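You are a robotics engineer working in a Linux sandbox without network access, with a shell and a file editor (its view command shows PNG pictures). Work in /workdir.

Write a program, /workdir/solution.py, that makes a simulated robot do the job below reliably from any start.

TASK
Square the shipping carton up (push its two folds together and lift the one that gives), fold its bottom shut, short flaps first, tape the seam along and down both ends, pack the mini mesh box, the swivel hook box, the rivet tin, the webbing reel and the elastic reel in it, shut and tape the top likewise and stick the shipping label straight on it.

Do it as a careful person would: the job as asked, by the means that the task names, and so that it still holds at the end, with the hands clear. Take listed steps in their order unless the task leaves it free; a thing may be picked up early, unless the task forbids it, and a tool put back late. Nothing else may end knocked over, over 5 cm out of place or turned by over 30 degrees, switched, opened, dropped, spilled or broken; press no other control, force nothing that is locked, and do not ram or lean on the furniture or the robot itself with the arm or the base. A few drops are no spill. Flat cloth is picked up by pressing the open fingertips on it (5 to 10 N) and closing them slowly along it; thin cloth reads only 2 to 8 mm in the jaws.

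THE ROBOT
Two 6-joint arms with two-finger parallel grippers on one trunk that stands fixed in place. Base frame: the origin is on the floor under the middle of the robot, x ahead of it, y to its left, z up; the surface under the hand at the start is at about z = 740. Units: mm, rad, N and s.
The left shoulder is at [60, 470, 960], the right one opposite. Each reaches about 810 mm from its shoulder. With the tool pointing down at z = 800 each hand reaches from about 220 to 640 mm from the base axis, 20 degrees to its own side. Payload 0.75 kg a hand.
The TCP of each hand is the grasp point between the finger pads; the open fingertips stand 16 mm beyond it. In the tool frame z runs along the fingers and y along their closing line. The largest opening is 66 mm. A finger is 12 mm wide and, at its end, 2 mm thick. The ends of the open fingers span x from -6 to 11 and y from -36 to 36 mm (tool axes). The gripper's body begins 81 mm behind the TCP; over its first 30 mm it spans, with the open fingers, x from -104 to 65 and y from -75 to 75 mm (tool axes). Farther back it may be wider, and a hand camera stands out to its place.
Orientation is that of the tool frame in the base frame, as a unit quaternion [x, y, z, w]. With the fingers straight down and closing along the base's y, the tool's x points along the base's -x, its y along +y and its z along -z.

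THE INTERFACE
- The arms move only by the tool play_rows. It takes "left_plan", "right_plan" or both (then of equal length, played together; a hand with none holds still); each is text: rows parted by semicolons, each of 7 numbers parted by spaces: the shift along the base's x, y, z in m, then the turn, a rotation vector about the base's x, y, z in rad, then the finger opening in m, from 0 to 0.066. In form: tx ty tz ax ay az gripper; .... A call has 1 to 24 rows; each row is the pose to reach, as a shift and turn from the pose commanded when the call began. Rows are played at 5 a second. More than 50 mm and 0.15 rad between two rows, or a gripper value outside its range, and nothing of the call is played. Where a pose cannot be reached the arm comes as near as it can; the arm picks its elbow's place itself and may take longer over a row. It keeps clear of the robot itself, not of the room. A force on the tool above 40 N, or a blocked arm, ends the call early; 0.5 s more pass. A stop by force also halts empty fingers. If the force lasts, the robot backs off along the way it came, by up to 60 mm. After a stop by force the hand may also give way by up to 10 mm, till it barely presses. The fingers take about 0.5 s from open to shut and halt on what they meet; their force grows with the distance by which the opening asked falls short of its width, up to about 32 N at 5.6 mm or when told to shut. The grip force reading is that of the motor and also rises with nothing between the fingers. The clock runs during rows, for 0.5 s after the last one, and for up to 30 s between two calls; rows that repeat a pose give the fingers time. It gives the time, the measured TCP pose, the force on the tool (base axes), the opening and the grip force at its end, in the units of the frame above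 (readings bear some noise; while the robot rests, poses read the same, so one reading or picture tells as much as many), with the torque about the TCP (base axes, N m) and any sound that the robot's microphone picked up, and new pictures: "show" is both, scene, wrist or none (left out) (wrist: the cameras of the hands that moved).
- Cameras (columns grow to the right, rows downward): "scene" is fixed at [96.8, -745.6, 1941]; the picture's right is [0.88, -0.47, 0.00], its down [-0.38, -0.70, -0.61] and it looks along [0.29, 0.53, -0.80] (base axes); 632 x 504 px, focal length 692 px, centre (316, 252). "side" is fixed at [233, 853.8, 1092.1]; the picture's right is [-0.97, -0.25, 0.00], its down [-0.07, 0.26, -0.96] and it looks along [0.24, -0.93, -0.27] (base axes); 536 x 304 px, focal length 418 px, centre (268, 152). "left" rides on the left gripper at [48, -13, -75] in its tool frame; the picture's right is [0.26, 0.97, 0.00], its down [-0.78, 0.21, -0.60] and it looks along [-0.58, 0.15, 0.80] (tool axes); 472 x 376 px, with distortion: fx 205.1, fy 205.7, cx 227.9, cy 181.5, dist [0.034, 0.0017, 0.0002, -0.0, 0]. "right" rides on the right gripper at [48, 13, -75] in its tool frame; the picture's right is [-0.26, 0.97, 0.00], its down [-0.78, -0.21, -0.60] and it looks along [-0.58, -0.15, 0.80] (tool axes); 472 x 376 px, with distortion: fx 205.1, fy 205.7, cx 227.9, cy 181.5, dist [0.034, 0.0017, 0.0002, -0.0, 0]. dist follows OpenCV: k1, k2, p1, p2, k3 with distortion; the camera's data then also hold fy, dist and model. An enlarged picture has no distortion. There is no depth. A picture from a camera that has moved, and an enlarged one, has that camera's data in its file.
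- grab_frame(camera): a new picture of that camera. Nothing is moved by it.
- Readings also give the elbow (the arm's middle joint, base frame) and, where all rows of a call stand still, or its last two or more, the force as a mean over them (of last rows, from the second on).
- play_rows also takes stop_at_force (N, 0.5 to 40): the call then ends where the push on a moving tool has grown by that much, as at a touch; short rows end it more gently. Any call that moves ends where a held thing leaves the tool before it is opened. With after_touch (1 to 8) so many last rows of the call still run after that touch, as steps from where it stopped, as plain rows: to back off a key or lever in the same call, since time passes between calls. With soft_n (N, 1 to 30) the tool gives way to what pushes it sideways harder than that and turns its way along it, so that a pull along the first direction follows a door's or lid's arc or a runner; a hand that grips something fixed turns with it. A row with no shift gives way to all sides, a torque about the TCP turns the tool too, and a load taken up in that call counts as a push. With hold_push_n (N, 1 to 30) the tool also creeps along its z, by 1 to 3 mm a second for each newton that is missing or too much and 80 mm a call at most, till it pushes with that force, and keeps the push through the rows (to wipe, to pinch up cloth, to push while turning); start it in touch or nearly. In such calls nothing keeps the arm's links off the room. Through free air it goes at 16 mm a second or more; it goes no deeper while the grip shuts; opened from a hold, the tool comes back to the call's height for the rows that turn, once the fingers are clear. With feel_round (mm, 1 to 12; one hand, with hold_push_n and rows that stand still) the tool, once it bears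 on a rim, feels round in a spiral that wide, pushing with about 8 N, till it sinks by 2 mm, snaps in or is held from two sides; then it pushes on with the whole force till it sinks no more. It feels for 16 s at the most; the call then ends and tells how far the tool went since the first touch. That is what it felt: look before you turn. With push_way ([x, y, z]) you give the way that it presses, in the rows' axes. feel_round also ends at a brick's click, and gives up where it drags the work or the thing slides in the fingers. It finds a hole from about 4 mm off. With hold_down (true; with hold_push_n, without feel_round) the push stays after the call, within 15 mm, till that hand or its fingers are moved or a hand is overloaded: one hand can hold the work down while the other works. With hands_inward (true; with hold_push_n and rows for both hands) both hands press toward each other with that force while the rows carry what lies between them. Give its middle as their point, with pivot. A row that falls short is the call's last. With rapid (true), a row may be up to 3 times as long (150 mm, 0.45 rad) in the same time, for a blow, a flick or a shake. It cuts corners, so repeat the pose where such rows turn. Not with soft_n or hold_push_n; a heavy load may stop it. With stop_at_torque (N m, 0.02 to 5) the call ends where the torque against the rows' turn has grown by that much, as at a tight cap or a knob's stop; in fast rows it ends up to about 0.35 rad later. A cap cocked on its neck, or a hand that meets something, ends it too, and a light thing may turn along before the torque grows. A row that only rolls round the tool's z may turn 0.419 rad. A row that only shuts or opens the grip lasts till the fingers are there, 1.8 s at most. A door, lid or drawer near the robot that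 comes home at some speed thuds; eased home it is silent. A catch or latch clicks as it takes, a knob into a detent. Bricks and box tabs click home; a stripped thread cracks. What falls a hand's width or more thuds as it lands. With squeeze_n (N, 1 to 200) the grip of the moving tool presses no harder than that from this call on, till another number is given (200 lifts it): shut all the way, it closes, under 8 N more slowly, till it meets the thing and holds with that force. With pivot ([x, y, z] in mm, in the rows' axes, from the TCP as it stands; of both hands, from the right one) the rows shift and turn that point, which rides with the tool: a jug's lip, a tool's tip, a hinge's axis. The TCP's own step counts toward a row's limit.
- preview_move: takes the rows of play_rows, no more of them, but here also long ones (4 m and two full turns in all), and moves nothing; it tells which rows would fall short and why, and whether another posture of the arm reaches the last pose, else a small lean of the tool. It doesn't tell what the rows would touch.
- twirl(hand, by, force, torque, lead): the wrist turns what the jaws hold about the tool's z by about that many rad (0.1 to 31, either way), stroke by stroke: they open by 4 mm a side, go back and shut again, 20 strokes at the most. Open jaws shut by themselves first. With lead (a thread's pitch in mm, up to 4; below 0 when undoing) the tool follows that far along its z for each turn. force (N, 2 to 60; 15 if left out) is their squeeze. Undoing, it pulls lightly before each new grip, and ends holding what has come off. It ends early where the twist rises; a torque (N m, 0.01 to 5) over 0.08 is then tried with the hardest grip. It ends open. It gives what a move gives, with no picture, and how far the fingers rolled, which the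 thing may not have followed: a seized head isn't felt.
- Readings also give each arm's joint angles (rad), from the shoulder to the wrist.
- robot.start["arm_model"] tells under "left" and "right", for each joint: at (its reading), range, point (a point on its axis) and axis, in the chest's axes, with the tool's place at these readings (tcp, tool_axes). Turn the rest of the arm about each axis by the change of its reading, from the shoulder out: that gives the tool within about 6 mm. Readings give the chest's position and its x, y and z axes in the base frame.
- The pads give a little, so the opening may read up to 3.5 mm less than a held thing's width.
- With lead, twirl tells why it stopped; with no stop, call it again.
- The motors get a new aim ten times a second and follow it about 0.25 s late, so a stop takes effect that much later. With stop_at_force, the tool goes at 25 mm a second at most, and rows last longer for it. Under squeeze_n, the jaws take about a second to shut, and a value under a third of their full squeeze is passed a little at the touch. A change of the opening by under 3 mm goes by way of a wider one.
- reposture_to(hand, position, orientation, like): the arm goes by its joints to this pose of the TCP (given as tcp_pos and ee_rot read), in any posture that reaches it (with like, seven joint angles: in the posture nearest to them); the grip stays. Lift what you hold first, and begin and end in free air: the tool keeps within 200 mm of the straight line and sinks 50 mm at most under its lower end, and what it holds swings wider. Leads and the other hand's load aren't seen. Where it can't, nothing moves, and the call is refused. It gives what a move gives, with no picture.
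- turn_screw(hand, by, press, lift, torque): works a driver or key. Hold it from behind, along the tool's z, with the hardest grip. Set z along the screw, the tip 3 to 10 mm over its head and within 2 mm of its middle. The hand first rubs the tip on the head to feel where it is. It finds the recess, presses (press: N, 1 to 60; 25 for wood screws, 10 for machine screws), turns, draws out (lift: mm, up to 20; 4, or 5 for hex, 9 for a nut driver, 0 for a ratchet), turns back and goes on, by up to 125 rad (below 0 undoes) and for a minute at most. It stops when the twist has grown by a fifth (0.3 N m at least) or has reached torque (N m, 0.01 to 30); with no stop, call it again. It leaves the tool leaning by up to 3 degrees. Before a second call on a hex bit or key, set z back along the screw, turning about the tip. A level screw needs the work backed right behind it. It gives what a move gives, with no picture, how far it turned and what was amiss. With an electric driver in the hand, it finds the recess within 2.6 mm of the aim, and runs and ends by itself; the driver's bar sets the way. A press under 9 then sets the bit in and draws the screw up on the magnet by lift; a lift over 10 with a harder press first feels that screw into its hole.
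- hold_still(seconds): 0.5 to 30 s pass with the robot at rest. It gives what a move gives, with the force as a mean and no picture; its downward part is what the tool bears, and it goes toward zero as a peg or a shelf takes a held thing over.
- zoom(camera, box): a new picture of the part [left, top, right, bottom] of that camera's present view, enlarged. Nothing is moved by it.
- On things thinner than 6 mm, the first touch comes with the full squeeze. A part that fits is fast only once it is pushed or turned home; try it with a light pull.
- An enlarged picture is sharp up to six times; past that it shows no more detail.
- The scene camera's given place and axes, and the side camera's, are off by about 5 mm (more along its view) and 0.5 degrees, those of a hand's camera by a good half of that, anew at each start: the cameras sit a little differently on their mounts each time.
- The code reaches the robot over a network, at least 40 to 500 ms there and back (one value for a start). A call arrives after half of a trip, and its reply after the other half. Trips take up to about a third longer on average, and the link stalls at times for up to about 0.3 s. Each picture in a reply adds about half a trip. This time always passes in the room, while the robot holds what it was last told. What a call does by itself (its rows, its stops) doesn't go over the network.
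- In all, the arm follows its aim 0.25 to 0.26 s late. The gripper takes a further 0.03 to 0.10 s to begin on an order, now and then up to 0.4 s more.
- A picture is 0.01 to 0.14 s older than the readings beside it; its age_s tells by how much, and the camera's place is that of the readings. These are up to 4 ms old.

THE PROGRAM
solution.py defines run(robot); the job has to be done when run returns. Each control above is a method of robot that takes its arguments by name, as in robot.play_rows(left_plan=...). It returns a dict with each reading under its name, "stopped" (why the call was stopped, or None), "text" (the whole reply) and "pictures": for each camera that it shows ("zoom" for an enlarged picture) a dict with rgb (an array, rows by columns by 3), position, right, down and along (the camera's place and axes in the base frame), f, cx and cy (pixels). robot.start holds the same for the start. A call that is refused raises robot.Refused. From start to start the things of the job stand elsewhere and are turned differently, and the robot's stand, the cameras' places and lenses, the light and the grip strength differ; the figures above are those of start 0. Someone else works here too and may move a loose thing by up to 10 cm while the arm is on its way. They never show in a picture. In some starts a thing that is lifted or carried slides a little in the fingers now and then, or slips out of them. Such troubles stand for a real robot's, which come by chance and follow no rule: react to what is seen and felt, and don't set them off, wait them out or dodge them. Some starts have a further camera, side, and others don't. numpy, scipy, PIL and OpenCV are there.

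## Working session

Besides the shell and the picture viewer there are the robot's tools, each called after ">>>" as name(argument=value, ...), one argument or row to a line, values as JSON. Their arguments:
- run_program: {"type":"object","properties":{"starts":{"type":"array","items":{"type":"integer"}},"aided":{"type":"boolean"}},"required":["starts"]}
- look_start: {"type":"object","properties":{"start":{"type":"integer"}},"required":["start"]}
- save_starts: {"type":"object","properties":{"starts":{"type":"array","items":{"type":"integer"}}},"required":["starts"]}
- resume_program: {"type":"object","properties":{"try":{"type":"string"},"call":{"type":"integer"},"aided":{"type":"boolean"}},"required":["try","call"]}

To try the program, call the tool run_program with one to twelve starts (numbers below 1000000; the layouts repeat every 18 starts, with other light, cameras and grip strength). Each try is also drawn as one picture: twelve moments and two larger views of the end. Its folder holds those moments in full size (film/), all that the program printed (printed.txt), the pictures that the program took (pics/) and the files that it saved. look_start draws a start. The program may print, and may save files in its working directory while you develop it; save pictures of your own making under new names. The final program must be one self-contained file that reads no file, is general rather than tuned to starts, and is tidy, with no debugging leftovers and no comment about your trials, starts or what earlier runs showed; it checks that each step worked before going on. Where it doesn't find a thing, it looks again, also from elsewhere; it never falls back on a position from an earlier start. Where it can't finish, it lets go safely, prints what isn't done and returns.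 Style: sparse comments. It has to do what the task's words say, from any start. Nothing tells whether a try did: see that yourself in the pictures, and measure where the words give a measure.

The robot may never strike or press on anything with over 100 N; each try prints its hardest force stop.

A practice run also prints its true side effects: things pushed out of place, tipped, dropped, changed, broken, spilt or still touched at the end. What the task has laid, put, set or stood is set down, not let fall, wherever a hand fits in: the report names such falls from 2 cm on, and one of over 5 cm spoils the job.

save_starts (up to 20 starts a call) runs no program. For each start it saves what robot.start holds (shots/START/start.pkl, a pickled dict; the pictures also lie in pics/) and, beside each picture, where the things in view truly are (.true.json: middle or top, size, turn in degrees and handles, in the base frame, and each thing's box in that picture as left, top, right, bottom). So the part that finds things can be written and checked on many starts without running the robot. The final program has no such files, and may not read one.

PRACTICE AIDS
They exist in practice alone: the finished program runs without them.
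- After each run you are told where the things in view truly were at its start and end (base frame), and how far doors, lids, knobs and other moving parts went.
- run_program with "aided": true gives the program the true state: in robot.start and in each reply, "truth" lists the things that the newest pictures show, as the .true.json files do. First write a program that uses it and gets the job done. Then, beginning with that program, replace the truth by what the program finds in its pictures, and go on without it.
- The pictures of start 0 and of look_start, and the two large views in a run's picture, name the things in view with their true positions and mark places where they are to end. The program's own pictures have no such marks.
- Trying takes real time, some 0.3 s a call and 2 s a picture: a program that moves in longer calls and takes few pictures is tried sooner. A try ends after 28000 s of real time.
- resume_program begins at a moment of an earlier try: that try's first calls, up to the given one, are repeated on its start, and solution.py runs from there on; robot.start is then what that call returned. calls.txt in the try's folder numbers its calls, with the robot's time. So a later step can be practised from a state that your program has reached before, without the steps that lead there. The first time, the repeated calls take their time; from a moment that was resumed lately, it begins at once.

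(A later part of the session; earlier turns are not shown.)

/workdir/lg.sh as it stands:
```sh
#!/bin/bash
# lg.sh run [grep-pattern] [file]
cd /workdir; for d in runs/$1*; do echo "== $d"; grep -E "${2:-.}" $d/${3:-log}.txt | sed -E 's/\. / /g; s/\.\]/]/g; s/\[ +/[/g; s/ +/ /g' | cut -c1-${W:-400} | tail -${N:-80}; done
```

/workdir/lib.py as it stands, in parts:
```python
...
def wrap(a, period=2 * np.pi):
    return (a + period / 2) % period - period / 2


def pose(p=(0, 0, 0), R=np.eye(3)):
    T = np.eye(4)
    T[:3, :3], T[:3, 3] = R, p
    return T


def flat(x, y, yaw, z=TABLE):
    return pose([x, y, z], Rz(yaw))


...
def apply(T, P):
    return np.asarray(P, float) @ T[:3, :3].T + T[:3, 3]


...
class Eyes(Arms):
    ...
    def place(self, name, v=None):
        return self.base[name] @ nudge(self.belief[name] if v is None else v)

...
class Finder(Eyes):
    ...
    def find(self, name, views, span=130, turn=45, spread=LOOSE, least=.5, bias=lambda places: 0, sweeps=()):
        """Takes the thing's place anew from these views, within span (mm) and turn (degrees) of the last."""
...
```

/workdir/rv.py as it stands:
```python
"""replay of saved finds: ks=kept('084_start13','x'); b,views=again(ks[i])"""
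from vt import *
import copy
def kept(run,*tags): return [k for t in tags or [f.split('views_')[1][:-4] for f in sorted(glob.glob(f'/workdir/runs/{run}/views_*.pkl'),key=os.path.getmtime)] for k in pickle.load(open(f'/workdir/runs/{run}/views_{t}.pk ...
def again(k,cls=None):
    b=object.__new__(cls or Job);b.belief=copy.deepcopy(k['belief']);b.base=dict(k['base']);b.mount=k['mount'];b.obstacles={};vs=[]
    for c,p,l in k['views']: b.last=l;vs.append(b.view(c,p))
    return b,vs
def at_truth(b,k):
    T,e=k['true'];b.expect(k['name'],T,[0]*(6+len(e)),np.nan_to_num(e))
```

```bash
cd /workdir; N=14 W=200 ./lg.sh 099_start2 .; N=40 W=210 ./lg.sh 099_start2 "open_up" trace
```

```text
== runs/099_start2
!! seek_carton:1381 find carton right FAIL 0.35 at[395 191] err[-32.7 -210.9 83 ] 59.0 v[-25 0 0 0 0 0] true[-80 -0 0 0 0 90]
!! seek_carton:1381 find carton right FAIL 0.19 at[395 191] err[-32.7 -210.9 83 ] 59.0 v[12 0 0 0 0 0] true[-80 -0 0 0 0 90]
!! seek_carton:1381 find carton right FAIL 0.27 at[395 191] err[-32.7 -210.9 83 ] 59.0 v[-12 0 0 0 0 0] true[-80 -0 0 0 0 90]
!! seek_carton:1381 find carton right FAIL 0.25 at[395 191] err[-32.7 -210.9 83 ] 59.0 v[0 0 0 0 0 0] true[-80 -0 0 0 0 90]
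!! seek_carton:1381 find carton right FAIL 0.19 at[395 191] err[-32.7 -210.9 83 ] 59.0 v[25 0 0 0 0 0] true[-80 -0 0 0 0 90]
!! seek_carton:1381 find carton right FAIL 0.30 at[395 191] err[-32.7 -210.9 83 ] 59.0 v[-25 0 0 0 0 0] true[-80 -0 0 0 0 90]
!! seek_carton:1381 find carton right FAIL 0.30 at[395 191] err[-32.7 -210.9 83 ] 59.0 v[12 0 0 0 0 0] true[-80 -0 0 0 0 90]
!! seek_carton:1381 find carton right FAIL 0.26 at[395 191] err[-32.7 -210.9 83 ] 59.0 v[-12 0 0 0 0 0] true[-80 -0 0 0 0 90]
!! seek_carton:1381 find carton right FAIL 0.37 at[395 191] err[-32.7 -210.9 83 ] 59.0 v[0 0 0 0 0 0] true[-80 -0 0 0 0 90]
!! seek_carton:1381 find carton right FAIL 0.38 at[395 191] err[-32.7 -210.9 83 ] 59.0 v[25 0 0 0 0 0] true[-80 -0 0 0 0 90]
!! seek_carton:1381 find carton right FAIL 0.34 at[395 191] err[-32.7 -210.9 83 ] 59.0 v[-25 0 0 0 0 0] true[-80 -0 0 0 0 90]
!! seek_carton:1381 find carton right FAIL 0.42 at[395 191] err[-32.7 -210.9 83 ] 59.0 v[12 0 0 0 0 0] true[-80 -0 0 0 0 90]
!! seek_carton:1381 find carton right FAIL 0.46 at[395 191] err[-32.7 -210.9 83 ] 59.0 v[-12 0 0 0 0 0] true[-80 -0 0 0 0 90]
lib.py", line 1355, in stand / lib.py", line 1372, in see_carton / lib.py", line 1384, in seek_carton / lib.Failed: the carton is not to be seen / 
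== runs/099_start2
139.9 open_up:1273 l p[392 210 791] e[-2 0 -1] r1 F[1 -0 2] g0 | r p[401 -229 793] e[-0 1 1] r0 F[2 1 3] g0 | 
141.2 open_up:1274 l p[394 211 754] e[0 1 0] r0 F[-1 0 2] g0 | r p[399 -231 754] e[-2 -1 0] r1 F[1 0 1] g0 | 
142.0 open_up:1274 r p[401 -230 753] e[-0 0 -0] r0 F[0 -1 2] g0 | 
143.6 open_up:1274 l p[393 210 742] e[-1 0 6] r1 F[-12 11 24] g0 | r p[400 -229 740] e[-1 1 4] r1 F[-10 -8 20] g0 | 
144.6 open_up:1290 l p[393 210 743] e[-1 0 1] r1 F[0 2 3] g0 | r p[399 -229 745] e[-1 1 -1] r0 F[2 2 -5] g0 | 
145.5 open_up:1291 r p[401 -229 747] e[0 1 1] r0 F[0 0 -4] g0 | 
146.3 open_up:1291 r p[402 -229 747] e[1 1 1] r0 F[4 2 -1] g0 | 
147.1 open_up:1291 r p[402 -231 746] e[1 -1 0] r0 F[2 1 1] g0 | 
148.8 open_up:1292 r p[402 -213 743] e[1 -9 -3] r1 F[-5 -6 2] g0 | 
150.6 open_up:1293 l p[395 211 743] e[0 1 1] r0 F[2 17 1] g0 | r p[399 -212 743] e[-1 -2 -3] r1 F[8 -14 -5] g0 | 
152.4 open_up:1294 l p[394 210 743] e[-0 1 1] r0 F[-0 11 -2] g0 | r p[402 -208 779] e[2 -2 -2] r1 F[-0 -12 -4] g0 | 
154.8 open_up:1295 l p[393 210 743] e[-1 1 0] r1 F[-1 9 9] g0 | r p[403 -159 862] e[3 1 3] r1 F[-1 -8 3] g0 | 
158.4 open_up:1302 l p[379 76 744] e[-1 -3 1] r0 F[-0 10 17] g0 | r p[379 -283 863] e[-1 7 4] r1 F[5 -4 2] g0 | 
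161.4 open_up:1303 l p[373 70 745] e[-7 -8 1] r1 F[3 2 5] g0 | r p[371 -168 901] e[-9 7 -6] r1 F[-6 -4 1] g0 | 
162.9 open_up:1308 l p[377 76 745] e[-3 -2 -2] r0 F[3 -2 -4] g0 | r p[369 -161 892] e[-10 3 -15] r2 F[-5 -4 0] g0 | 
164.9 open_up:1309 l p[381 246 893] e[1 -3 1] r0 F[-0 -1 -4] g0 | 
168.5 open_up:1310 r p[376 -36 816] e[-4 -7 -18] r2 F[-5 -6 1] g0 | 
182.8 open_up:1313 r p[382 -190 946] e[2 -0 -2] r0 F[6 3 -0] g0 | 
183.8 open_up:1315 r p[381 -248 989] e[1 1 1] r1 F[5 3 1] g0 | 
```

View /workdir/runs/099_start2/film.png

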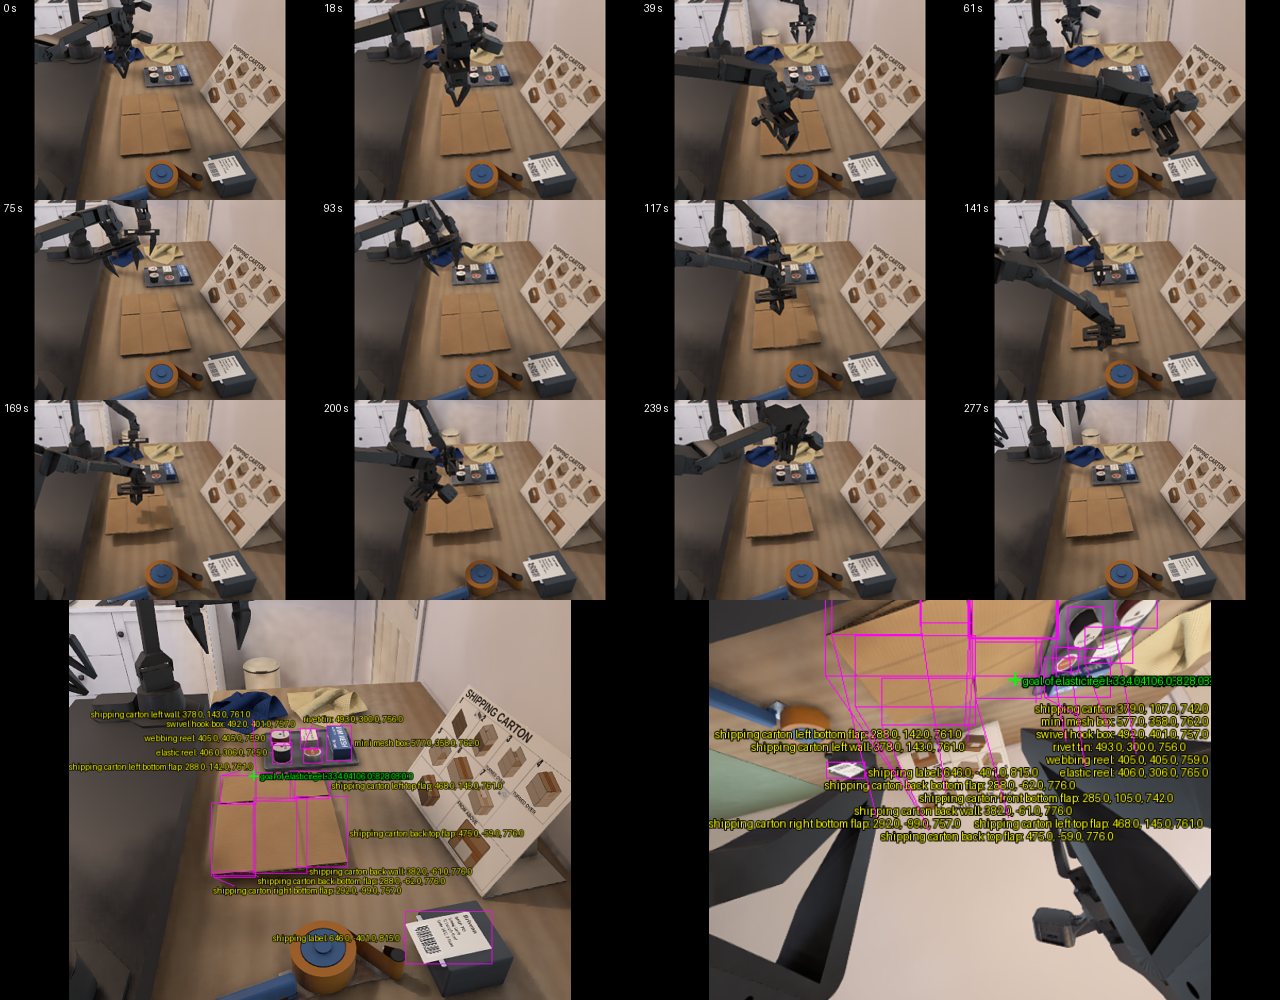

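```bash
cd /workdir; grep -h "tube" runs/09[3-9]*/log.txt | sed -E 's/\. / /g; s/\.\]/]/g; s/\[ +/[/g; s/ +/ /g' | awk '{print}' | cut -c1-120 | sort -k6 | awk 'NR<=8 || NR%8==0'; grep -h "tube" runs/099_start2/log.txt; for s in 0 1 2 3 4 5 6 7; do grep -E "open_up:130[238]" runs/099_start$s/trace.txt | sed -E 's/\. / /g; s/\.\]/]/g; s/\[ +/[/g; s/ +/ /g; s/open_up://; s/g0//g' | cut -c1-150; done
```

```text
!! seek:992 find tube right 0.50 at[380 -47] err[-36.6 4.4 0 ] -0.7 v[89] true[61]
!! seek:992 find tube right 0.50 at[380 -51] err[-35.6 4.2 0 ] -0.5 v[91] true[63]
!! seek:1017 find tube right 0.51 at[379 107] err[26 -129.9 0 ] 0.6 v[55] true[15]
!! seek:992 find tube right 0.51 at[382 -50] err[-38.3 2.4 0 ] -0.8 v[92] true[63]
!! seek:992 find tube right 0.76 at[394 -13] err[3.4 8 0 ] 1.3 v[91] true[93]
!! seek:992 find tube right 0.90 at[400 -13] err[-7.1 -0.6 0 ] 0.1 v[94] true[93]
!! seek:991 find tube right 0.90 at[401 -14] err[-7.2 -0.7 0 ] -0.1 v[93] true[93]
!! seek:991 find tube right 0.92 at[396 -17] err[-5.7 4.6 0 ] -0.1 v[94] true[93]
 seek:992 find tube right 0.91 at[391 -14] err[-2.4 1.5 0 ] -0.5 v[94] true[93]
 seek:1017 find tube right 0.90 at[393 -10] err[-2.3 1.7 0 ] -0.8 v[94] true[93]
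 seek:991 find tube right 0.91 at[393 3] err[-6.3 -1.2 0 ] -1.2 v[93] true[93]
 seek:992 find tube right 0.92 at[395 -14] err[-5.5 -3.1 0 ] -0.4 v[94] true[93]
 seek:992 find tube right 0.92 at[399 -13] err[-3.9 0.4 0 ] -0.3 v[94] true[93]
!! seek:1017 find tube right 0.51 at[379. 107.] err[  26.  -129.9    0. ] 0.6 v[55.] true[15.]
182.7 1302 l p[380 79 744] e[-0 0 1] r0 F[-1 10 13]  | r p[382 -284 865] e[2 5 5] r1 F[6 -3 2]  | 
185.8 1303 l p[380 76 746] e[0 -2 2] r0 F[2 4 6]  | r p[380 -165 912] e[0 10 4] r1 F[-2 -4 7]  | 
187.4 1308 l p[378 80 746] e[-2 2 -2] r0 F[4 -1 -5]  | r p[381 -155 912] e[1 8 3] r1 F[-4 -4 14]  | 
188.3 1302 l p[382 80 741] e[2 1 -1] r1 F[-1 11 12]  | r p[380 -283 866] e[0 7 5] r1 F[5 -5 3]  | 
191.4 1303 l p[381 75 744] e[1 -3 1] r1 F[1 5 7]  | r p[378 -164 913] e[-2 11 3] r1 F[-2 -3 5]  | 
193.0 1308 l p[380 79 744] e[0 0 -2] r0 F[2 -2 -4]  | r p[379 -154 912] e[-1 9 2] r1 F[-3 -4 14]  | 
158.4 1302 l p[379 76 744] e[-1 -3 1] r0 F[-0 10 17]  | r p[379 -283 863] e[-1 7 4] r1 F[5 -4 2]  | 
161.4 1303 l p[373 70 745] e[-7 -8 1] r1 F[3 2 5]  | r p[371 -168 901] e[-9 7 -6] r1 F[-6 -4 1]  | 
162.9 1308 l p[377 76 745] e[-3 -2 -2] r0 F[3 -2 -4]  | r p[369 -161 892] e[-10 3 -15] r2 F[-5 -4 0]  | 
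178.6 1302 l p[381 78 744] e[1 -1 1] r1 F[-0 10 12]  | r p[383 -284 865] e[3 6 6] r1 F[4 -4 3]  | 
181.7 1303 l p[380 73 747] e[-0 -5 3] r1 F[4 2 5]  | r p[381 -165 912] e[1 10 4] r0 F[-2 -4 6]  | 
183.2 1308 l p[378 75 746] e[-2 -3 -1] r1 F[3 -3 -5]  | r p[381 -155 912] e[1 8 3] r1 F[-3 -4 16]  | 
204.3 1302 l p[383 81 743] e[3 1 0] r1 F[-1 12 16]  | r p[383 -284 866] e[2 5 6] r1 F[4 -5 3]  | 
207.9 1303 l p[381 76 745] e[1 -3 1] r1 F[4 5 7]  | r p[380 -164 911] e[-0 11 3] r1 F[-1 -4 7]  | 
209.7 1308 l p[380 79 744] e[-0 1 -2] r0 F[2 -1 -4]  | r p[380 -156 912] e[-0 7 3] r0 F[-4 -6 16]  | 
173.6 1302 l p[380 79 743] e[0 -0 1] r0 F[1 10 13]  | r p[380 -281 867] e[-0 9 7] r1 F[5 -4 3]  | 
176.7 1303 l p[379 75 745] e[-1 -3 1] r0 F[3 5 5]  | r p[379 -163 911] e[-1 11 3] r1 F[-2 -3 8]  | 
178.2 1308 l p[379 80 746] e[-1 1 -1] r1 F[5 -3 -6]  | r p[379 -153 911] e[-1 11 2] r1 F[-2 -3 14]  | 
150.2 1302 l p[380 82 742] e[-0 2 0] r0 F[-2 13 16]  | r p[379 -285 863] e[-1 5 4] r1 F[4 -5 3]  | 
153.3 1303 l p[380 78 744] e[0 -0 0] r0 F[3 5 9]  | r p[379 -166 912] e[-1 9 3] r1 F[-2 -3 8]  | 
154.7 1308 l p[378 82 744] e[-2 4 -2] r1 F[4 -3 -6]  | r p[379 -155 912] e[-1 8 3] r1 F[-1 -3 15]  | 
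130.6 1302 l p[382 81 742] e[2 2 -0] r1 F[-0 11 14]  | r p[381 -283 866] e[1 6 6] r1 F[4 -4 4]  | 
133.6 1303 l p[381 77 744] e[1 -1 1] r1 F[2 5 6]  | r p[379 -164 912] e[-1 11 4] r1 F[-2 -4 8]  | 
135.0 1308 l p[379 78 744] e[-1 -0 -2] r0 F[3 -3 -5]  | r p[379 -155 912] e[-1 8 3] r1 F[-4 -3 15]  | 
```

```bash
cd /workdir; ls runs/099_start2/film runs/099_start2 | head -50; grep -n "SLIP\|DROP" runs/0[89]*/log.txt | grep -v "^runs/09[89]" | cut -c1-250; grep -c . runs/096_start106/calls.txt; grep -n -i "held thing" runs/*/calls.txt | cut -c1-260 | head
```

```text
runs/099_start2:
calls.txt
film
film.png
log.txt
mark_1.pkl
mark_2.pkl
mark_3.pkl
pics
plays.pkl
printed.txt
solution.py
trace.txt
views_1.pkl
views_2.pkl
views_3.pkl
views_x.pkl

runs/099_start2/film:
00_0s.png
01_18s.png
02_39s.png
03_61s.png
04_75s.png
05_93s.png
06_117s.png
07_141s.png
08_169s.png
09_200s.png
10_239s.png
11_277s.png
runs/093_start34/log.txt:104:!! SLIP 1280.4 <genexpr>:1632 the tape gun has slipped out of the hand None
runs/095_start19/log.txt:121:!! SLIP 1320.5 take_label:1969 the label has slipped out of the hand None
runs/095_start31/log.txt:74:!! SLIP 712.1 lay_gun:1751 the tape gun has slipped out of the hand stopped in row 19 (right hand): the held thing left the tool; the commanded pose is now the measured one
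runs/095_start42/log.txt:92:!! SLIP 1046.0 take_gun:1641 the tape gun has slipped out of the hand stopped in row 8 (right hand): the held thing left the tool; the commanded pose is now the measured one
runs/097_start102/log.txt:37:!! SLIP 434.8 take_gun:1644 the tape gun has slipped out of the hand stopped in row 12 (right hand): the held thing left the tool; the commanded pose is now the measured one
runs/097_start113/log.txt:46:!! SLIP 432.4 stroke:1708 the tape gun has slipped out of the hand stopped in row 4 (right hand): the held thing left the tool; the commanded pose is now the measured one
291
```

```bash
cd /workdir; python3 - <<'E'
import glob,cv2,numpy as np
ims=[]
for s in (0,3,4,5,6,7,10,11):
    f=sorted(glob.glob(f'runs/099_start{s}/film/*.png'))[-1];im=cv2.resize(cv2.imread(f),(420,336));cv2.putText(im,str(s),(5,25),0,.9,(0,255,255),2);ims.append(im)
cv2.imwrite('/tmp/m.png',np.vstack([np.hstack(ims[:4]),np.hstack(ims[4:])]))
E
for s in 0 4 5 7 8 9; do echo == $s; grep -E "DROP|GUN|likeliest|tape|MARK 7" runs/099_start$s/log.txt | sed -E 's/\. / /g; s/\.\]/]/g; s/\[ +/[/g; s/ +/ /g; s/gun c.*//' | head -7 | cut -c1-90 | tr '\n' ';'; echo; done
```

```text
== 0
DROP 482.8 take_gun:1792 [561 -570 754];!! SLIP 487.2 take_gun:1792 the tape gun has slipped out of the hand None; likeliest hub up 0.97 [513 -533] -41; GUN 498.1 ; likeliest plate up 0.84 [294 -448] -169; GUN 547.5 ; GUN hang True;
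== 4
DROP 556.6 stroke:1853 [541 -101 935];!! SLIP 560.6 stroke:1853 the tape gun has slipped out of the hand None; likeliest plate up 0.64 [618 -216] 159; likeliest plate up 0.70 [622 -217] 156; GUN 589.3 ; GUN hang False; GUN drag;
== 5
DROP 472.7 stroke:1853 [517 -105 901];!! SLIP 476.1 stroke:1853 the tape gun has slipped out of the hand None; likeliest roll down 0.37 [547 43] 40; likeliest roll up 0.19 [452 91] -22; likeliest plate up 0.70 [691 -279] 176; likeliest plate up 0.68 [693 -280] 175; GUN 525.2 ;
== 7
DROP 475.1 lay_gun:1899 [391 -33 981];!! SLIP 478.0 lay_gun:1899 the tape gun has slipped out of the hand None; likeliest roll up 0.53 [406 160] -68; likeliest roll down 0.24 [380 116] 176; likeliest roll up 0.55 [761 -107] -63; likeliest plate up 0.21 [817 -121] 88; likeliest roll down 0.48 [532 53] -160;
== 8
DROP 589.6 lay_gun:1899 [527 -152 941];!! SLIP 593.2 lay_gun:1899 the tape gun has slipped out of the hand None; likeliest plate up 0.82 [471 -257] 140; GUN 598.6 ; GUN hang False; GUN drag; likeliest plate up 0.91 [364 -289] 156;
== 9
DROP 576.7 lay_gun:1899 [553 -279 889];!! SLIP 580.3 lay_gun:1899 the tape gun has slipped out of the hand None; likeliest hub up 0.33 [653 -122] -168; likeliest hub up 0.89 [653 -120] -167; GUN 603.8 ; GUN hang False; GUN drag;
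```

View /tmp/m.png

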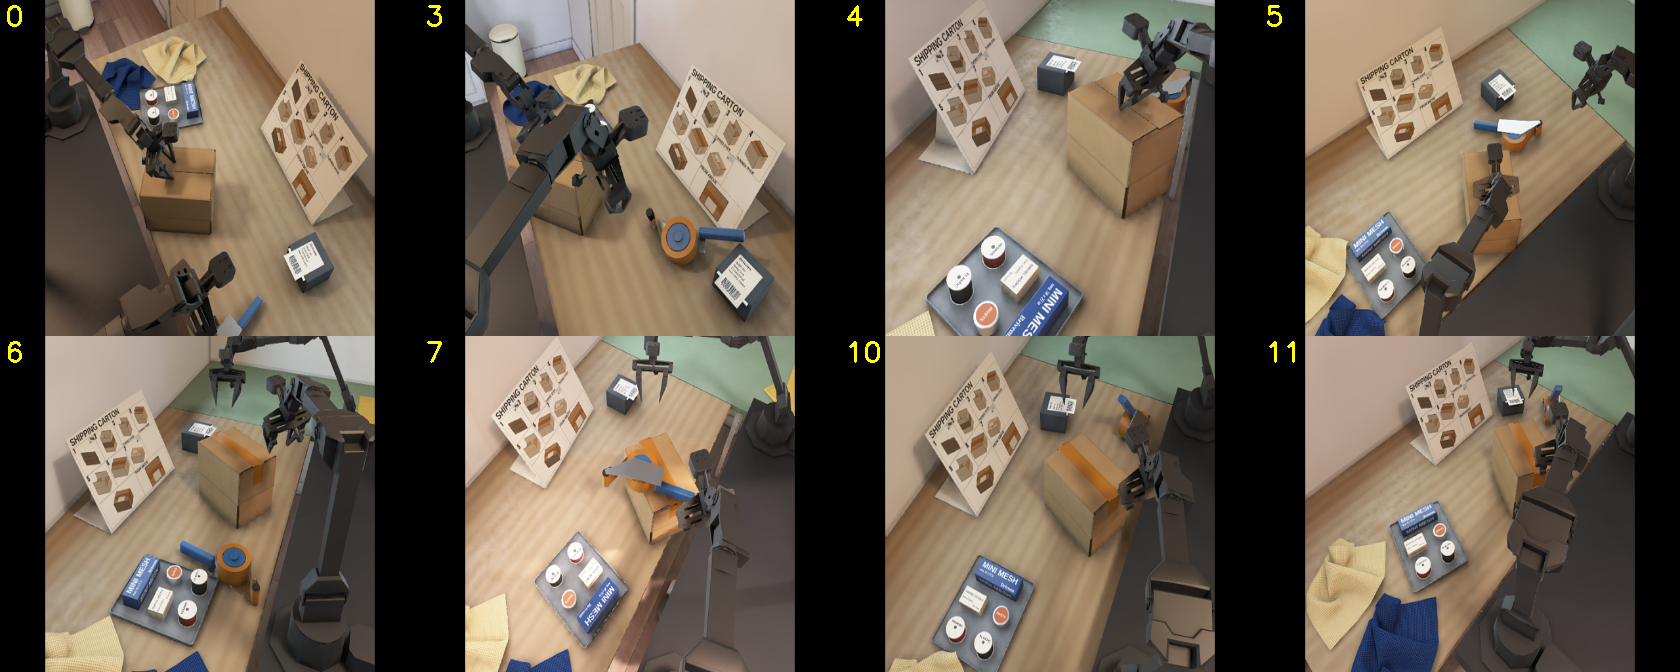

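```bash
cd /workdir; N=30 W=150 ./lg.sh 099_start0 "hang_gun" trace | head -24; N=12 W=150 ./lg.sh 099_start1 "hang_gun" trace | head -14;  N=40 W=150 ./lg.sh 099_start5 "drag_gun" trace | head -14; grep -E "likeliest|GUN (h|d)" runs/099_start{4,5,8,9}/log.txt | sed -E 's/\. / /g; s/\.\]/]/g; s/\[ +/[/g; s/ +/ /g; s/.*start//; s/\/log.txt//; s/likeliest//' | awk '$0!~/ 0\.[0-5]/ && $0!~/-0\./' | tr '\n' ';' | cut -c1-2200
```

```text
== runs/099_start0
685.0 hang_gun:1732 r p[304 -427 741] e[0 0 0] r0 F[-0 7 4] g49 | 
698.6 hang_gun:1721 r p[371 -448 798] e[-2 -1 0] r0 F[1 0 2] g50 | 
699.6 hang_gun:1722 r p[371 -448 797] e[-1 -1 -1] r0 F[-5 -1 2] g50 | 
701.0 hang_gun:1721 r p[373 -446 752] e[1 1 -1] r0 F[1 1 3] g50 | 
705.1 hang_gun:1723 r p[371 -446 750] e[-2 0 -2] r0 F[-1 0 1] g22 | 
717.9 hang_gun:1727 r p[598 -474 999] e[2 -0 -3] r1 F[-8 -0 -3] g22 | 
718.9 hang_gun:1728 r p[598 -475 998] e[2 -1 -3] r0 F[10 -1 -1] g22 | 
719.9 hang_gun:1728 r p[595 -473 998] e[-1 1 -3] r0 F[10 -0 -3] g22 | 
720.9 hang_gun:1728 r p[595 -473 1001] e[-0 1 -1] r0 F[1 -0 -9] g22 | 
744.1 hang_gun:1721 r p[445 -483 796] e[-6 0 -2] r0 F[2 0 2] g50 | 
745.1 hang_gun:1722 r p[451 -484 797] e[-0 -0 -1] r0 F[-6 -0 1] g50 | 
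746.5 hang_gun:1721 r p[452 -482 754] e[1 2 1] r0 F[1 -0 2] g50 | 
747.5 hang_gun:1722 r p[451 -482 753] e[-0 1 -0] r1 F[1 -0 2] g50 | 
751.6 hang_gun:1723 r p[449 -483 751] e[-2 -1 -2] r0 F[-3 0 4] g22 | 
762.9 hang_gun:1727 r p[601 -474 1000] e[5 -0 -1] r0 F[-3 -0 -2] g22 | 
763.8 hang_gun:1728 r p[597 -474 999] e[1 -0 -2] r0 F[11 0 -1] g22 | 
764.9 hang_gun:1728 r p[596 -475 1000] e[-0 -1 -2] r0 F[11 -0 -2] g22 | 
765.8 hang_gun:1728 r p[596 -474 1000] e[-0 -0 -2] r0 F[6 1 -6] g22 | 
776.6 hang_gun:1730 r p[357 -446 791] e[40 10 37] r13 F[-0 1 1] g26 | 
778.4 hang_gun:1732 r p[357 -445 792] e[0 0 0] r0 F[2 0 -2] g50 | 
818.2 hang_gun:1721 r p[409 -436 800] e[0 -1 2] r0 F[2 0 2] g50 | 
819.2 hang_gun:1722 r p[409 -434 797] e[0 1 -1] r0 F[2 1 3] g50 | 
820.6 hang_gun:1721 r p[409 -433 753] e[0 1 -0] r0 F[2 1 3] g50 | 
== runs/099_start1
533.6 hang_gun:1721 r p[349 -233 799] e[-2 -1 1] r0 F[1 1 2] g50 | 
534.6 hang_gun:1722 r p[351 -232 797] e[-0 0 -1] r0 F[-4 -2 1] g50 | 
536.0 hang_gun:1721 r p[351 -234 753] e[-0 -2 0] r0 F[0 -0 3] g50 | 
540.2 hang_gun:1723 r p[350 -235 752] e[-1 -1 -1] r0 F[-1 0 6] g22 | 
555.1 hang_gun:1727 r p[628 -285 1003] e[7 7 2] r1 F[-6 -0 1] g22 | 
556.1 hang_gun:1728 r p[620 -290 1002] e[-1 3 0] r1 F[9 5 4] g22 | 
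557.1 hang_gun:1728 r p[621 -291 1003] e[-0 2 1] r1 F[4 3 1] g22 | 
558.1 hang_gun:1728 r p[620 -292 1003] e[-1 0 1] r0 F[-7 -1 0] g22 | 
568.9 hang_gun:1730 r p[341 -355 756] e[-2 -10 1] r1 F[1 0 4] g23 | 
570.5 hang_gun:1732 r p[340 -355 754] e[0 0 0] r0 F[1 1 3] g50 | 
== runs/099_start10
607.6 hang_gun:1721 r p[310 -197 799] e[-1 -2 1] r1 F[2 1 3] g50 | 
608.5 hang_gun:1722 r p[312 -196 797] e[1 -0 -1] r0 F[-1 -0 2] g50 | 
== runs/099_start5
535.8 drag_gun:1750 r p[693 -290 807] e[-2 -0 -1] r0 F[2 1 2] g20 | 
536.8 drag_gun:1751 r p[695 -289 808] e[0 0 -0] r1 F[-4 -1 1] g20 | 
539.5 drag_gun:1752 r p[693 -288 800] e[0 0 0] r0 F[-11 -4 7] g20 | 
543.7 drag_gun:1753 r p[577 -271 800] e[10 -9 -0] r2 F[9 2 7] g20 | 
544.8 drag_gun:1754 r p[568 -264 828] e[-9 7 -12] r1 F[1 -0 -4] g20 | 
556.1 drag_gun:1750 r p[583 -274 808] e[2 -2 1] r1 F[1 -0 3] g20 | 
557.0 drag_gun:1751 r p[580 -271 804] e[-0 1 -3] r0 F[8 3 -2] g20 | 
557.9 drag_gun:1751 r p[581 -271 807] e[-0 1 -0] r0 F[-0 0 -4] g20 | 
560.7 drag_gun:1752 r p[584 -268 800] e[0 0 0] r0 F[-4 -1 9] g20 | 
564.8 drag_gun:1753 r p[524 -375 800] e[-2 9 0] r1 F[7 4 8] g20 | 
565.9 drag_gun:1754 r p[522 -385 831] e[-2 -10 -9] r1 F[1 -1 -4] g20 | 
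579.7 drag_gun:1750 r p[526 -365 803] e[-1 2 -4] r0 F[0 1 2] g20 | 
580.6 drag_gun:1751 r p[529 -368 807] e[2 0 0] r0 F[1 -0 -5] g20 | 
4:  plate up 0.64 [618 -216] 159;4:  plate up 0.70 [622 -217] 156;4: GUN hang False;4: GUN drag;4:  plate up 0.87 [514 -263] 175;4: GUN hang False;4: GUN drag;4:  plate up 0.92 [457 -358] -152;4: GUN hang False;4: GUN drag;4:  plate up 0.95 [425 -472] -149;4: GUN hang True;4:  plate up 0.61 [258 -395] -144;4:  plate up 0.87 [256 -396] -143;4: GUN hang True;4:  plate up 0.73 [250 -411] -164;5:  plate up 0.70 [691 -279] 176;5:  plate up 0.68 [693 -280] 175;5: GUN hang False;5: GUN drag;5:  plate up 0.85 [581 -263] 174;5: GUN hang False;5: GUN drag;5:  plate up 0.93 [520 -361] -143;5: GUN hang False;5: GUN drag;5:  plate up 0.92 [516 -478] -139;5: GUN hang False;5: GUN drag;5:  plate up 0.93 [516 -465] -139;5: GUN hang False;5: GUN drag;5:  plate up 0.94 [518 -458] -139;5: GUN hang False;5: GUN drag;5:  plate up 0.94 [515 -435] -139;5: GUN hang False;5: GUN drag;8:  plate up 0.82 [471 -257] 140;8: GUN hang False;8: GUN drag;8:  plate up 0.91 [364 -289] 156;8: GUN hang True;8:  hub up 0.91 [441 -284] 16;9:  hub up 0.89 [653 -120] -167;9: GUN hang False;9: GUN drag;9:  hub up 0.83 [567 -207] -167;9: GUN hang False;9: GUN drag;9:  hub up 0.84 [479 -295] -167;9: GUN hang True;9:  hub up 0.96 [449 -311] 14;
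```

```bash
cd /workdir; cat runs/096_start107/printed.txt; tail -42 runs/096_start107/calls.txt | cut -c1-170 | head -30; ls runs/096_start107 runs/097_start107 2>/dev/null | head -30; ls -d runs/097*
```

```text
Stopped: the webbing reel cannot be gripped. Not done: packing, folding the short top flaps, folding the long top flaps, taping the top, labelling, putting the tray back.
429 771.6 s grab_frame
430 772.8 s play_rows
431 774.2 s play_rows
432 776.0 s play_rows
433 777.6 s play_rows
434 778.6 s play_rows
435 779.6 s play_rows
436 780.6 s play_rows
437 780.7 s grab_frame
438 781.9 s play_rows
439 782.7 s play_rows
440 783.5 s play_rows
441 784.7 s play_rows
442 786.5 s play_rows
443 788.1 s play_rows
444 789.1 s play_rows
445 790.1 s play_rows
446 791.1 s play_rows
447 791.2 s grab_frame
448 792.4 s play_rows
449 793.2 s play_rows
450 794.4 s play_rows
451 796.2 s play_rows
452 797.8 s play_rows
453 798.8 s play_rows
454 799.8 s play_rows
455 800.8 s play_rows
456 801.0 s grab_frame
457 802.2 s play_rows
458 803.0 s play_rows
runs/096_start107:
calls.txt
film
film.png
pics
printed.txt
solution.py

runs/097_start107:
calls.txt
film
film.png
log.txt
mark_1.pkl
mark_10.pkl
mark_11.pkl
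mark_2.pkl
mark_3.pkl
mark_4.pkl
mark_5.pkl
mark_6.pkl
mark_7.pkl
mark_8.pkl
mark_9.pkl
pics
plays.pkl
printed.txt
solution.py
trace.txt
views_1.pkl
runs/097_start102
runs/097_start106
runs/097_start107
runs/097_start108
runs/097_start111
runs/097_start113
```

```bash
cd /workdir; python3 - <<'E'
import glob,cv2,numpy as np
fs=sorted(glob.glob('runs/096_start107/pics/*left.png'))[-4:];print(fs)
ims=[cv2.imread(f) for f in fs];f=sorted(glob.glob('runs/096_start107/film/*.png'))[-1]
cv2.imwrite('/tmp/m.png',np.hstack([ims[0],ims[-1],cv2.resize(cv2.imread(f),(472,376))]))
E
for r in 097_start107 097_start113; do N=30 W=150 ./lg.sh $r "reel|tin|box"; done; grep -h "pick:" runs/097_start107/trace.txt | sed -E 's/\. / /g; s/\.\]/]/g; s/\[ +/[/g; s/ +/ /g' | tail -14
```

```text
['runs/096_start107/pics/481_left.png', 'runs/096_start107/pics/489_left.png', 'runs/096_start107/pics/499_left.png', 'runs/096_start107/pics/509_left.png']
== runs/097_start107
 approach:1014 find swivel hook box left 0.89 at[313 397] err[1.9 0.3 0.2] 0.2
 see_packed:1884 find swivel hook box left 0.56 at[275 29] err[2.9 2.7 1.4] -0.8
 approach:1014 find rivet tin left 0.89 at[413 420] err[0.9 0.8 -0.6] 0.0
 see_packed:1884 find rivet tin left 0.67 at[411 -64] err[-0.5 1.9 0.8] 0.0
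 approach:1014 find mini mesh box left 0.91 at[338 490] err[2.4 0.8 -0.2] 0.1
 see_packed:1884 find mini mesh box left 0.92 at[350 -7] err[1 2.1 0 ] 0.1
 approach:1014 find webbing reel left 0.89 at[328 312] err[1.1 0.2 0.5] 0.0
 see_packed:1884 find webbing reel left 0.89 at[329 -38] err[1 2 1.2] 0.0
 approach:1014 find elastic reel left 0.89 at[426 334] err[0.2 1 0.2] 0.0
 see_packed:1884 find elastic reel left 0.89 at[371 10] err[0.8 1.2 1.1] 0.0
== runs/097_start113
743.4 pick:1819 l p[338 490 803] e[1 0 1] r0 F[1 0 3] g66 | 
744.9 pick:1821 l p[339 490 758] e[-1 -1 0] r0 F[2 -0 3] g66 | 
746.7 pick:1823 l p[339 490 757] e[-1 -0 -1] r0 F[2 -0 3] g50 | 
748.5 pick:1829 l p[341 490 946] e[1 -1 -1] r0 F[1 -0 -4] g50 | in[2 -1 10] t1 
776.5 pick:1819 l p[323 316 801] e[-0 1 1] r0 F[1 -2 2] g64 | 
777.9 pick:1821 l p[329 313 754] e[-0 1 -1] r1 F[-4 3 3] g64 | 
779.7 pick:1823 l p[330 312 754] e[1 -1 0] r0 F[-2 3 2] g51 | 
781.6 pick:1829 l p[331 312 943] e[2 -1 -2] r0 F[1 0 -5] g51 | in[1 -2 10] t0 
808.7 pick:1819 l p[425 336 813] e[-1 1 1] r0 F[1 -0 2] g66 | 
809.5 pick:1820 l p[426 335 810] e[-0 -0 -1] r0 F[2 -1 3] g66 | 
810.8 pick:1821 l p[425 333 766] e[-1 -2 -0] r0 F[1 0 2] g66 | 
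811.6 pick:1822 l p[425 335 765] e[-1 0 -1] r0 F[-6 2 1] g66 | 
813.4 pick:1823 l p[425 337 765] e[0 1 -0] r1 F[-5 2 0] g47 | 
815.2 pick:1829 l p[430 334 956] e[4 -1 -1] r1 F[1 0 -4] g47 | in[3 -1 16] t1 
```

View /tmp/m.png

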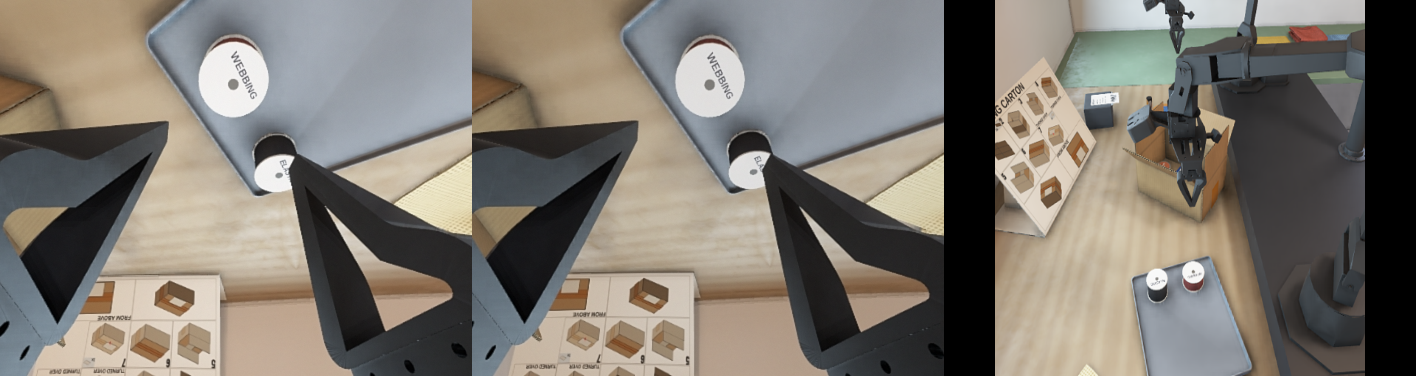

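```bash
cd /workdir; cat > pf.py <<'E'
from rv import *
import sys
np.set_printoptions(precision=1,suppress=True)
for run in sorted(glob.glob('runs/09[357]_start*')):
    run=run[5:]
    try: ks=[k for k in kept(run,'10') if k['at'].startswith('see_packed')]
    except FileNotFoundError: continue
    o=run+' ';joint=None
    for k in ks:
        b,vs=again(k);n=k['name'];T=k['T'];c=T['carton'];yaw=wrap(rad(c['yaw']+35),np.pi)-rad(35);Kt=flat(*c['centre'][:2],yaw,841)@pose([0,87,0]);pt=apply(inv(Kt),T[n]['centre'])[:2]
        ok=b.find(n,vs,*k['args'],**k['kw']);e0=apply(inv(b.place('carton')),b.place(n)[:3,3])[:2]-pt
        b,vs=again(k);okc=b.find('carton',vs,15,3,least=0.);sh=b.fit(['carton'],vs)['carton'];ok=b.find(n,vs,*k['args'],**k['kw']);e1=apply(inv(b.place('carton')),b.place(n)[:3,3])[:2]-pt
        o+='| %s %s %s %s %.2f '%(n[:3],pt.round().astype(int),e0.round().astype(int),e1.round().astype(int),sh)
    print(re.sub(r' +',' ',o).replace('[ ','['))
E
sed -i '1a import re' pf.py; time python3 pf.py
```

```text
093_start25 | swi [-83 -10] [1 -2] [2 -2] 0.84 | riv [82 -9] [-1 0] [0 0] 0.86 | min [0 1] [0 -1] [2 -3] 0.76 | web [1 -33] [0 0] [1 -1] 0.71 | ela [-1 28] [0 -1] [1 -1] 0.69 
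093_start26 | swi [-89 -14] [4 0] [5 1] 0.83 | riv [84 -7] [2 0] [2 -1] 0.74 | min [-4 0] [2 0] [2 -1] 0.68 | web [-2 -32] [2 0] [2 0] 0.70 | ela [-1 27] [3 0] [3 -2] 0.68 
093_start30 | swi [-83 -14] [1 3] [6 -1] 0.80 | riv [81 -17] [-1 0] [4 -3] 0.81 | min [-2 0] [1 1] [5 -2] 0.77 | web [0 -31] [1 1] [4 -2] 0.74 | ela [-2 30] [2 -1] [3 -3] 0.74 
093_start33 | swi [-88 -12] [1 0] [2 1] 0.80 | riv [87 -8] [0 -1] [1 1] 0.87 | min [-3 3] [1 -1] [1 1] 0.77 | web [5 -33] [0 0] [0 1] 0.75 | ela [-1 31] [1 -1] [2 0] 0.77 
093_start34 | swi [-83 -16] [2 2] [3 1] 0.83 | riv [84 -14] [0 1] [2 1] 0.88 | min [1 -2] [1 1] [2 0] 0.85 | web [0 -35] [1 1] [2 0] 0.85 | ela [1 27] [1 0] [2 0] 0.80 
093_start35 | swi [-81 -15] [-1 3] [3 3] 0.81 | riv [64 -11] [17 -1] [0 0] 0.87 | min [-19 2] [20 -2] [4 2] 0.87 | web [-13 -34] [20 -1] [4 0] 0.78 | ela [-15 30] [21 -1] [7 0] 0.76 
093_start5 | swi [-86 -11] [3 1] [3 3] 0.79 | riv [72 -10] [9 0] [1 0] 0.82 | min [-10 1] [9 0] [2 3] 0.79 | web [-7 -30] [9 0] [1 2] 0.73 | ela [-8 30] [10 0] [1 0] 0.78 
095_start19 | swi [-82 -15] [2 3] [3 2] 0.79 | riv [81 -9] [-1 1] [1 -2] 0.76 | min [-3 0] [1 0] [3 -2] 0.74 | web [3 -31] [1 0] [1 -1] 0.72 | ela [-1 29] [1 0] [3 -1] 0.73 
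095_start21 | swi [-85 -11] [3 -1] [1 0] 0.87 | riv [83 -12] [2 0] [0 1] 0.88 | min [-1 1] [2 -1] [2 0] 0.86 | web [4 -29] [2 -1] [1 0] 0.86 | ela [-1 31] [2 -1] [1 1] 0.76 
095_start29 | swi [-64 -12] [-19 1] [4 0] 0.84 | riv [91 -9] [-7 1] [4 -1] 0.81 | min [8 -1] [-8 1] [1 -1] 0.82 | web [9 -33] [-7 1] [2 0] 0.77 | ela [8 29] [-8 1] [4 0] 0.72 
095_start32 | swi [-87 -10] [2 -2] [2 -1] 0.82 | riv [84 -12] [2 0] [1 1] 0.86 | min [1 1] [2 -1] [2 0] 0.84 | web [-2 -30] [1 -1] [1 1] 0.82 | ela [-2 30] [2 0] [2 2] 0.85 
095_start35 | swi [-77 -14] [-3 4] [4 4] 0.85 | riv [86 -8] [-6 0] [1 -2] 0.82 | min [11 -6] [-5 0] [0 0] 0.88 | web [2 -31] [-5 1] [1 -1] 0.82 | ela [4 26] [-6 1] [1 0] 0.77 
095_start36 | swi [-83 -15] [2 1] [3 1] 0.85 | riv [83 -11] [1 -1] [2 0] 0.85 | min [-2 0] [3 0] [4 4] 0.83 | web [-1 -30] [2 -1] [2 2] 0.84 | ela [-2 29] [3 0] [3 2] 0.82 
095_start38 | swi [-83 -13] [2 1] [3 3] 0.83 | riv [84 -8] [1 -1] [2 1] 0.83 | min [6 -3] [1 -2] [1 0] 0.80 | web [5 -33] [0 -1] [1 1] 0.76 | ela [0 31] [0 0] [1 1] 0.81 
095_start40 | swi [-86 -13] [2 0] [2 0] 0.81 | riv [82 -14] [1 1] [1 0] 0.85 | min [-2 -2] [1 0] [1 -1] 0.75 | web [0 -30] [1 0] [1 -1] 0.78 | ela [-1 28] [1 1] [2 0] 0.79 
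095_start42 | swi [-84 -12] [1 -1] [2 0] 0.85 | riv [80 -13] [0 1] [0 1] 0.84 | min [-2 2] [1 0] [2 1] 0.74 | web [-2 -31] [1 0] [1 1] 0.81 | ela [0 30] [1 -1] [1 1] 0.79 
095_start45 | swi [-84 -14] [1 0] [2 4] 0.86 | riv [74 -8] [5 0] [0 2] 0.88 | min [-7 0] [7 0] [2 1] 0.82 | web [-4 -35] [7 0] [2 2] 0.79 | ela [-8 32] [7 0] [1 0] 0.75 
095_start46 | swi [-86 -13] [2 0] [3 0] 0.78 | riv [81 -7] [0 0] [1 -1] 0.84 | min [1 0] [2 0] [2 -2] 0.81 | web [0 -30] [1 0] [1 -2] 0.81 | ela [-2 33] [2 -1] [2 -1] 0.78 
097_start102 | swi [-84 -14] [1 4] [2 -2] 0.80 | riv [86 -9] [-3 1] [0 -4] 0.78 | min [0 -1] [-1 4] [5 -3] 0.72 | web [7 -33] [-1 1] [4 -5] 0.72 | ela [1 28] [0 0] [-1 -5] 0.74 
097_start106 | swi [-85 -14] [2 2] [2 2] 0.80 | riv [82 -9] [0 1] [0 0] 0.78 | min [0 1] [1 1] [1 0] 0.77 | web [6 -31] [0 1] [1 0] 0.81 | ela [1 31] [1 0] [1 -1] 0.73 
097_start107 | swi [-83 -13] [1 3] [2 0] 0.80 | riv [82 -12] [-1 0] [0 0] 0.86 | min [-1 0] [0 1] [2 2] 0.76 | web [-1 -37] [0 1] [1 2] 0.75 | ela [6 26] [0 0] [1 -1] 0.76 
097_start108 | swi [-84 -12] [2 2] [2 3] 0.83 | riv [81 -7] [1 -1] [1 0] 0.84 | min [0 4] [1 -1] [2 1] 0.85 | web [3 -31] [2 0] [2 1] 0.83 | ela [4 31] [2 -1] [3 0] 0.69 
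real	0m49.204s
user	1m33.279s
sys	0m0.523s
```

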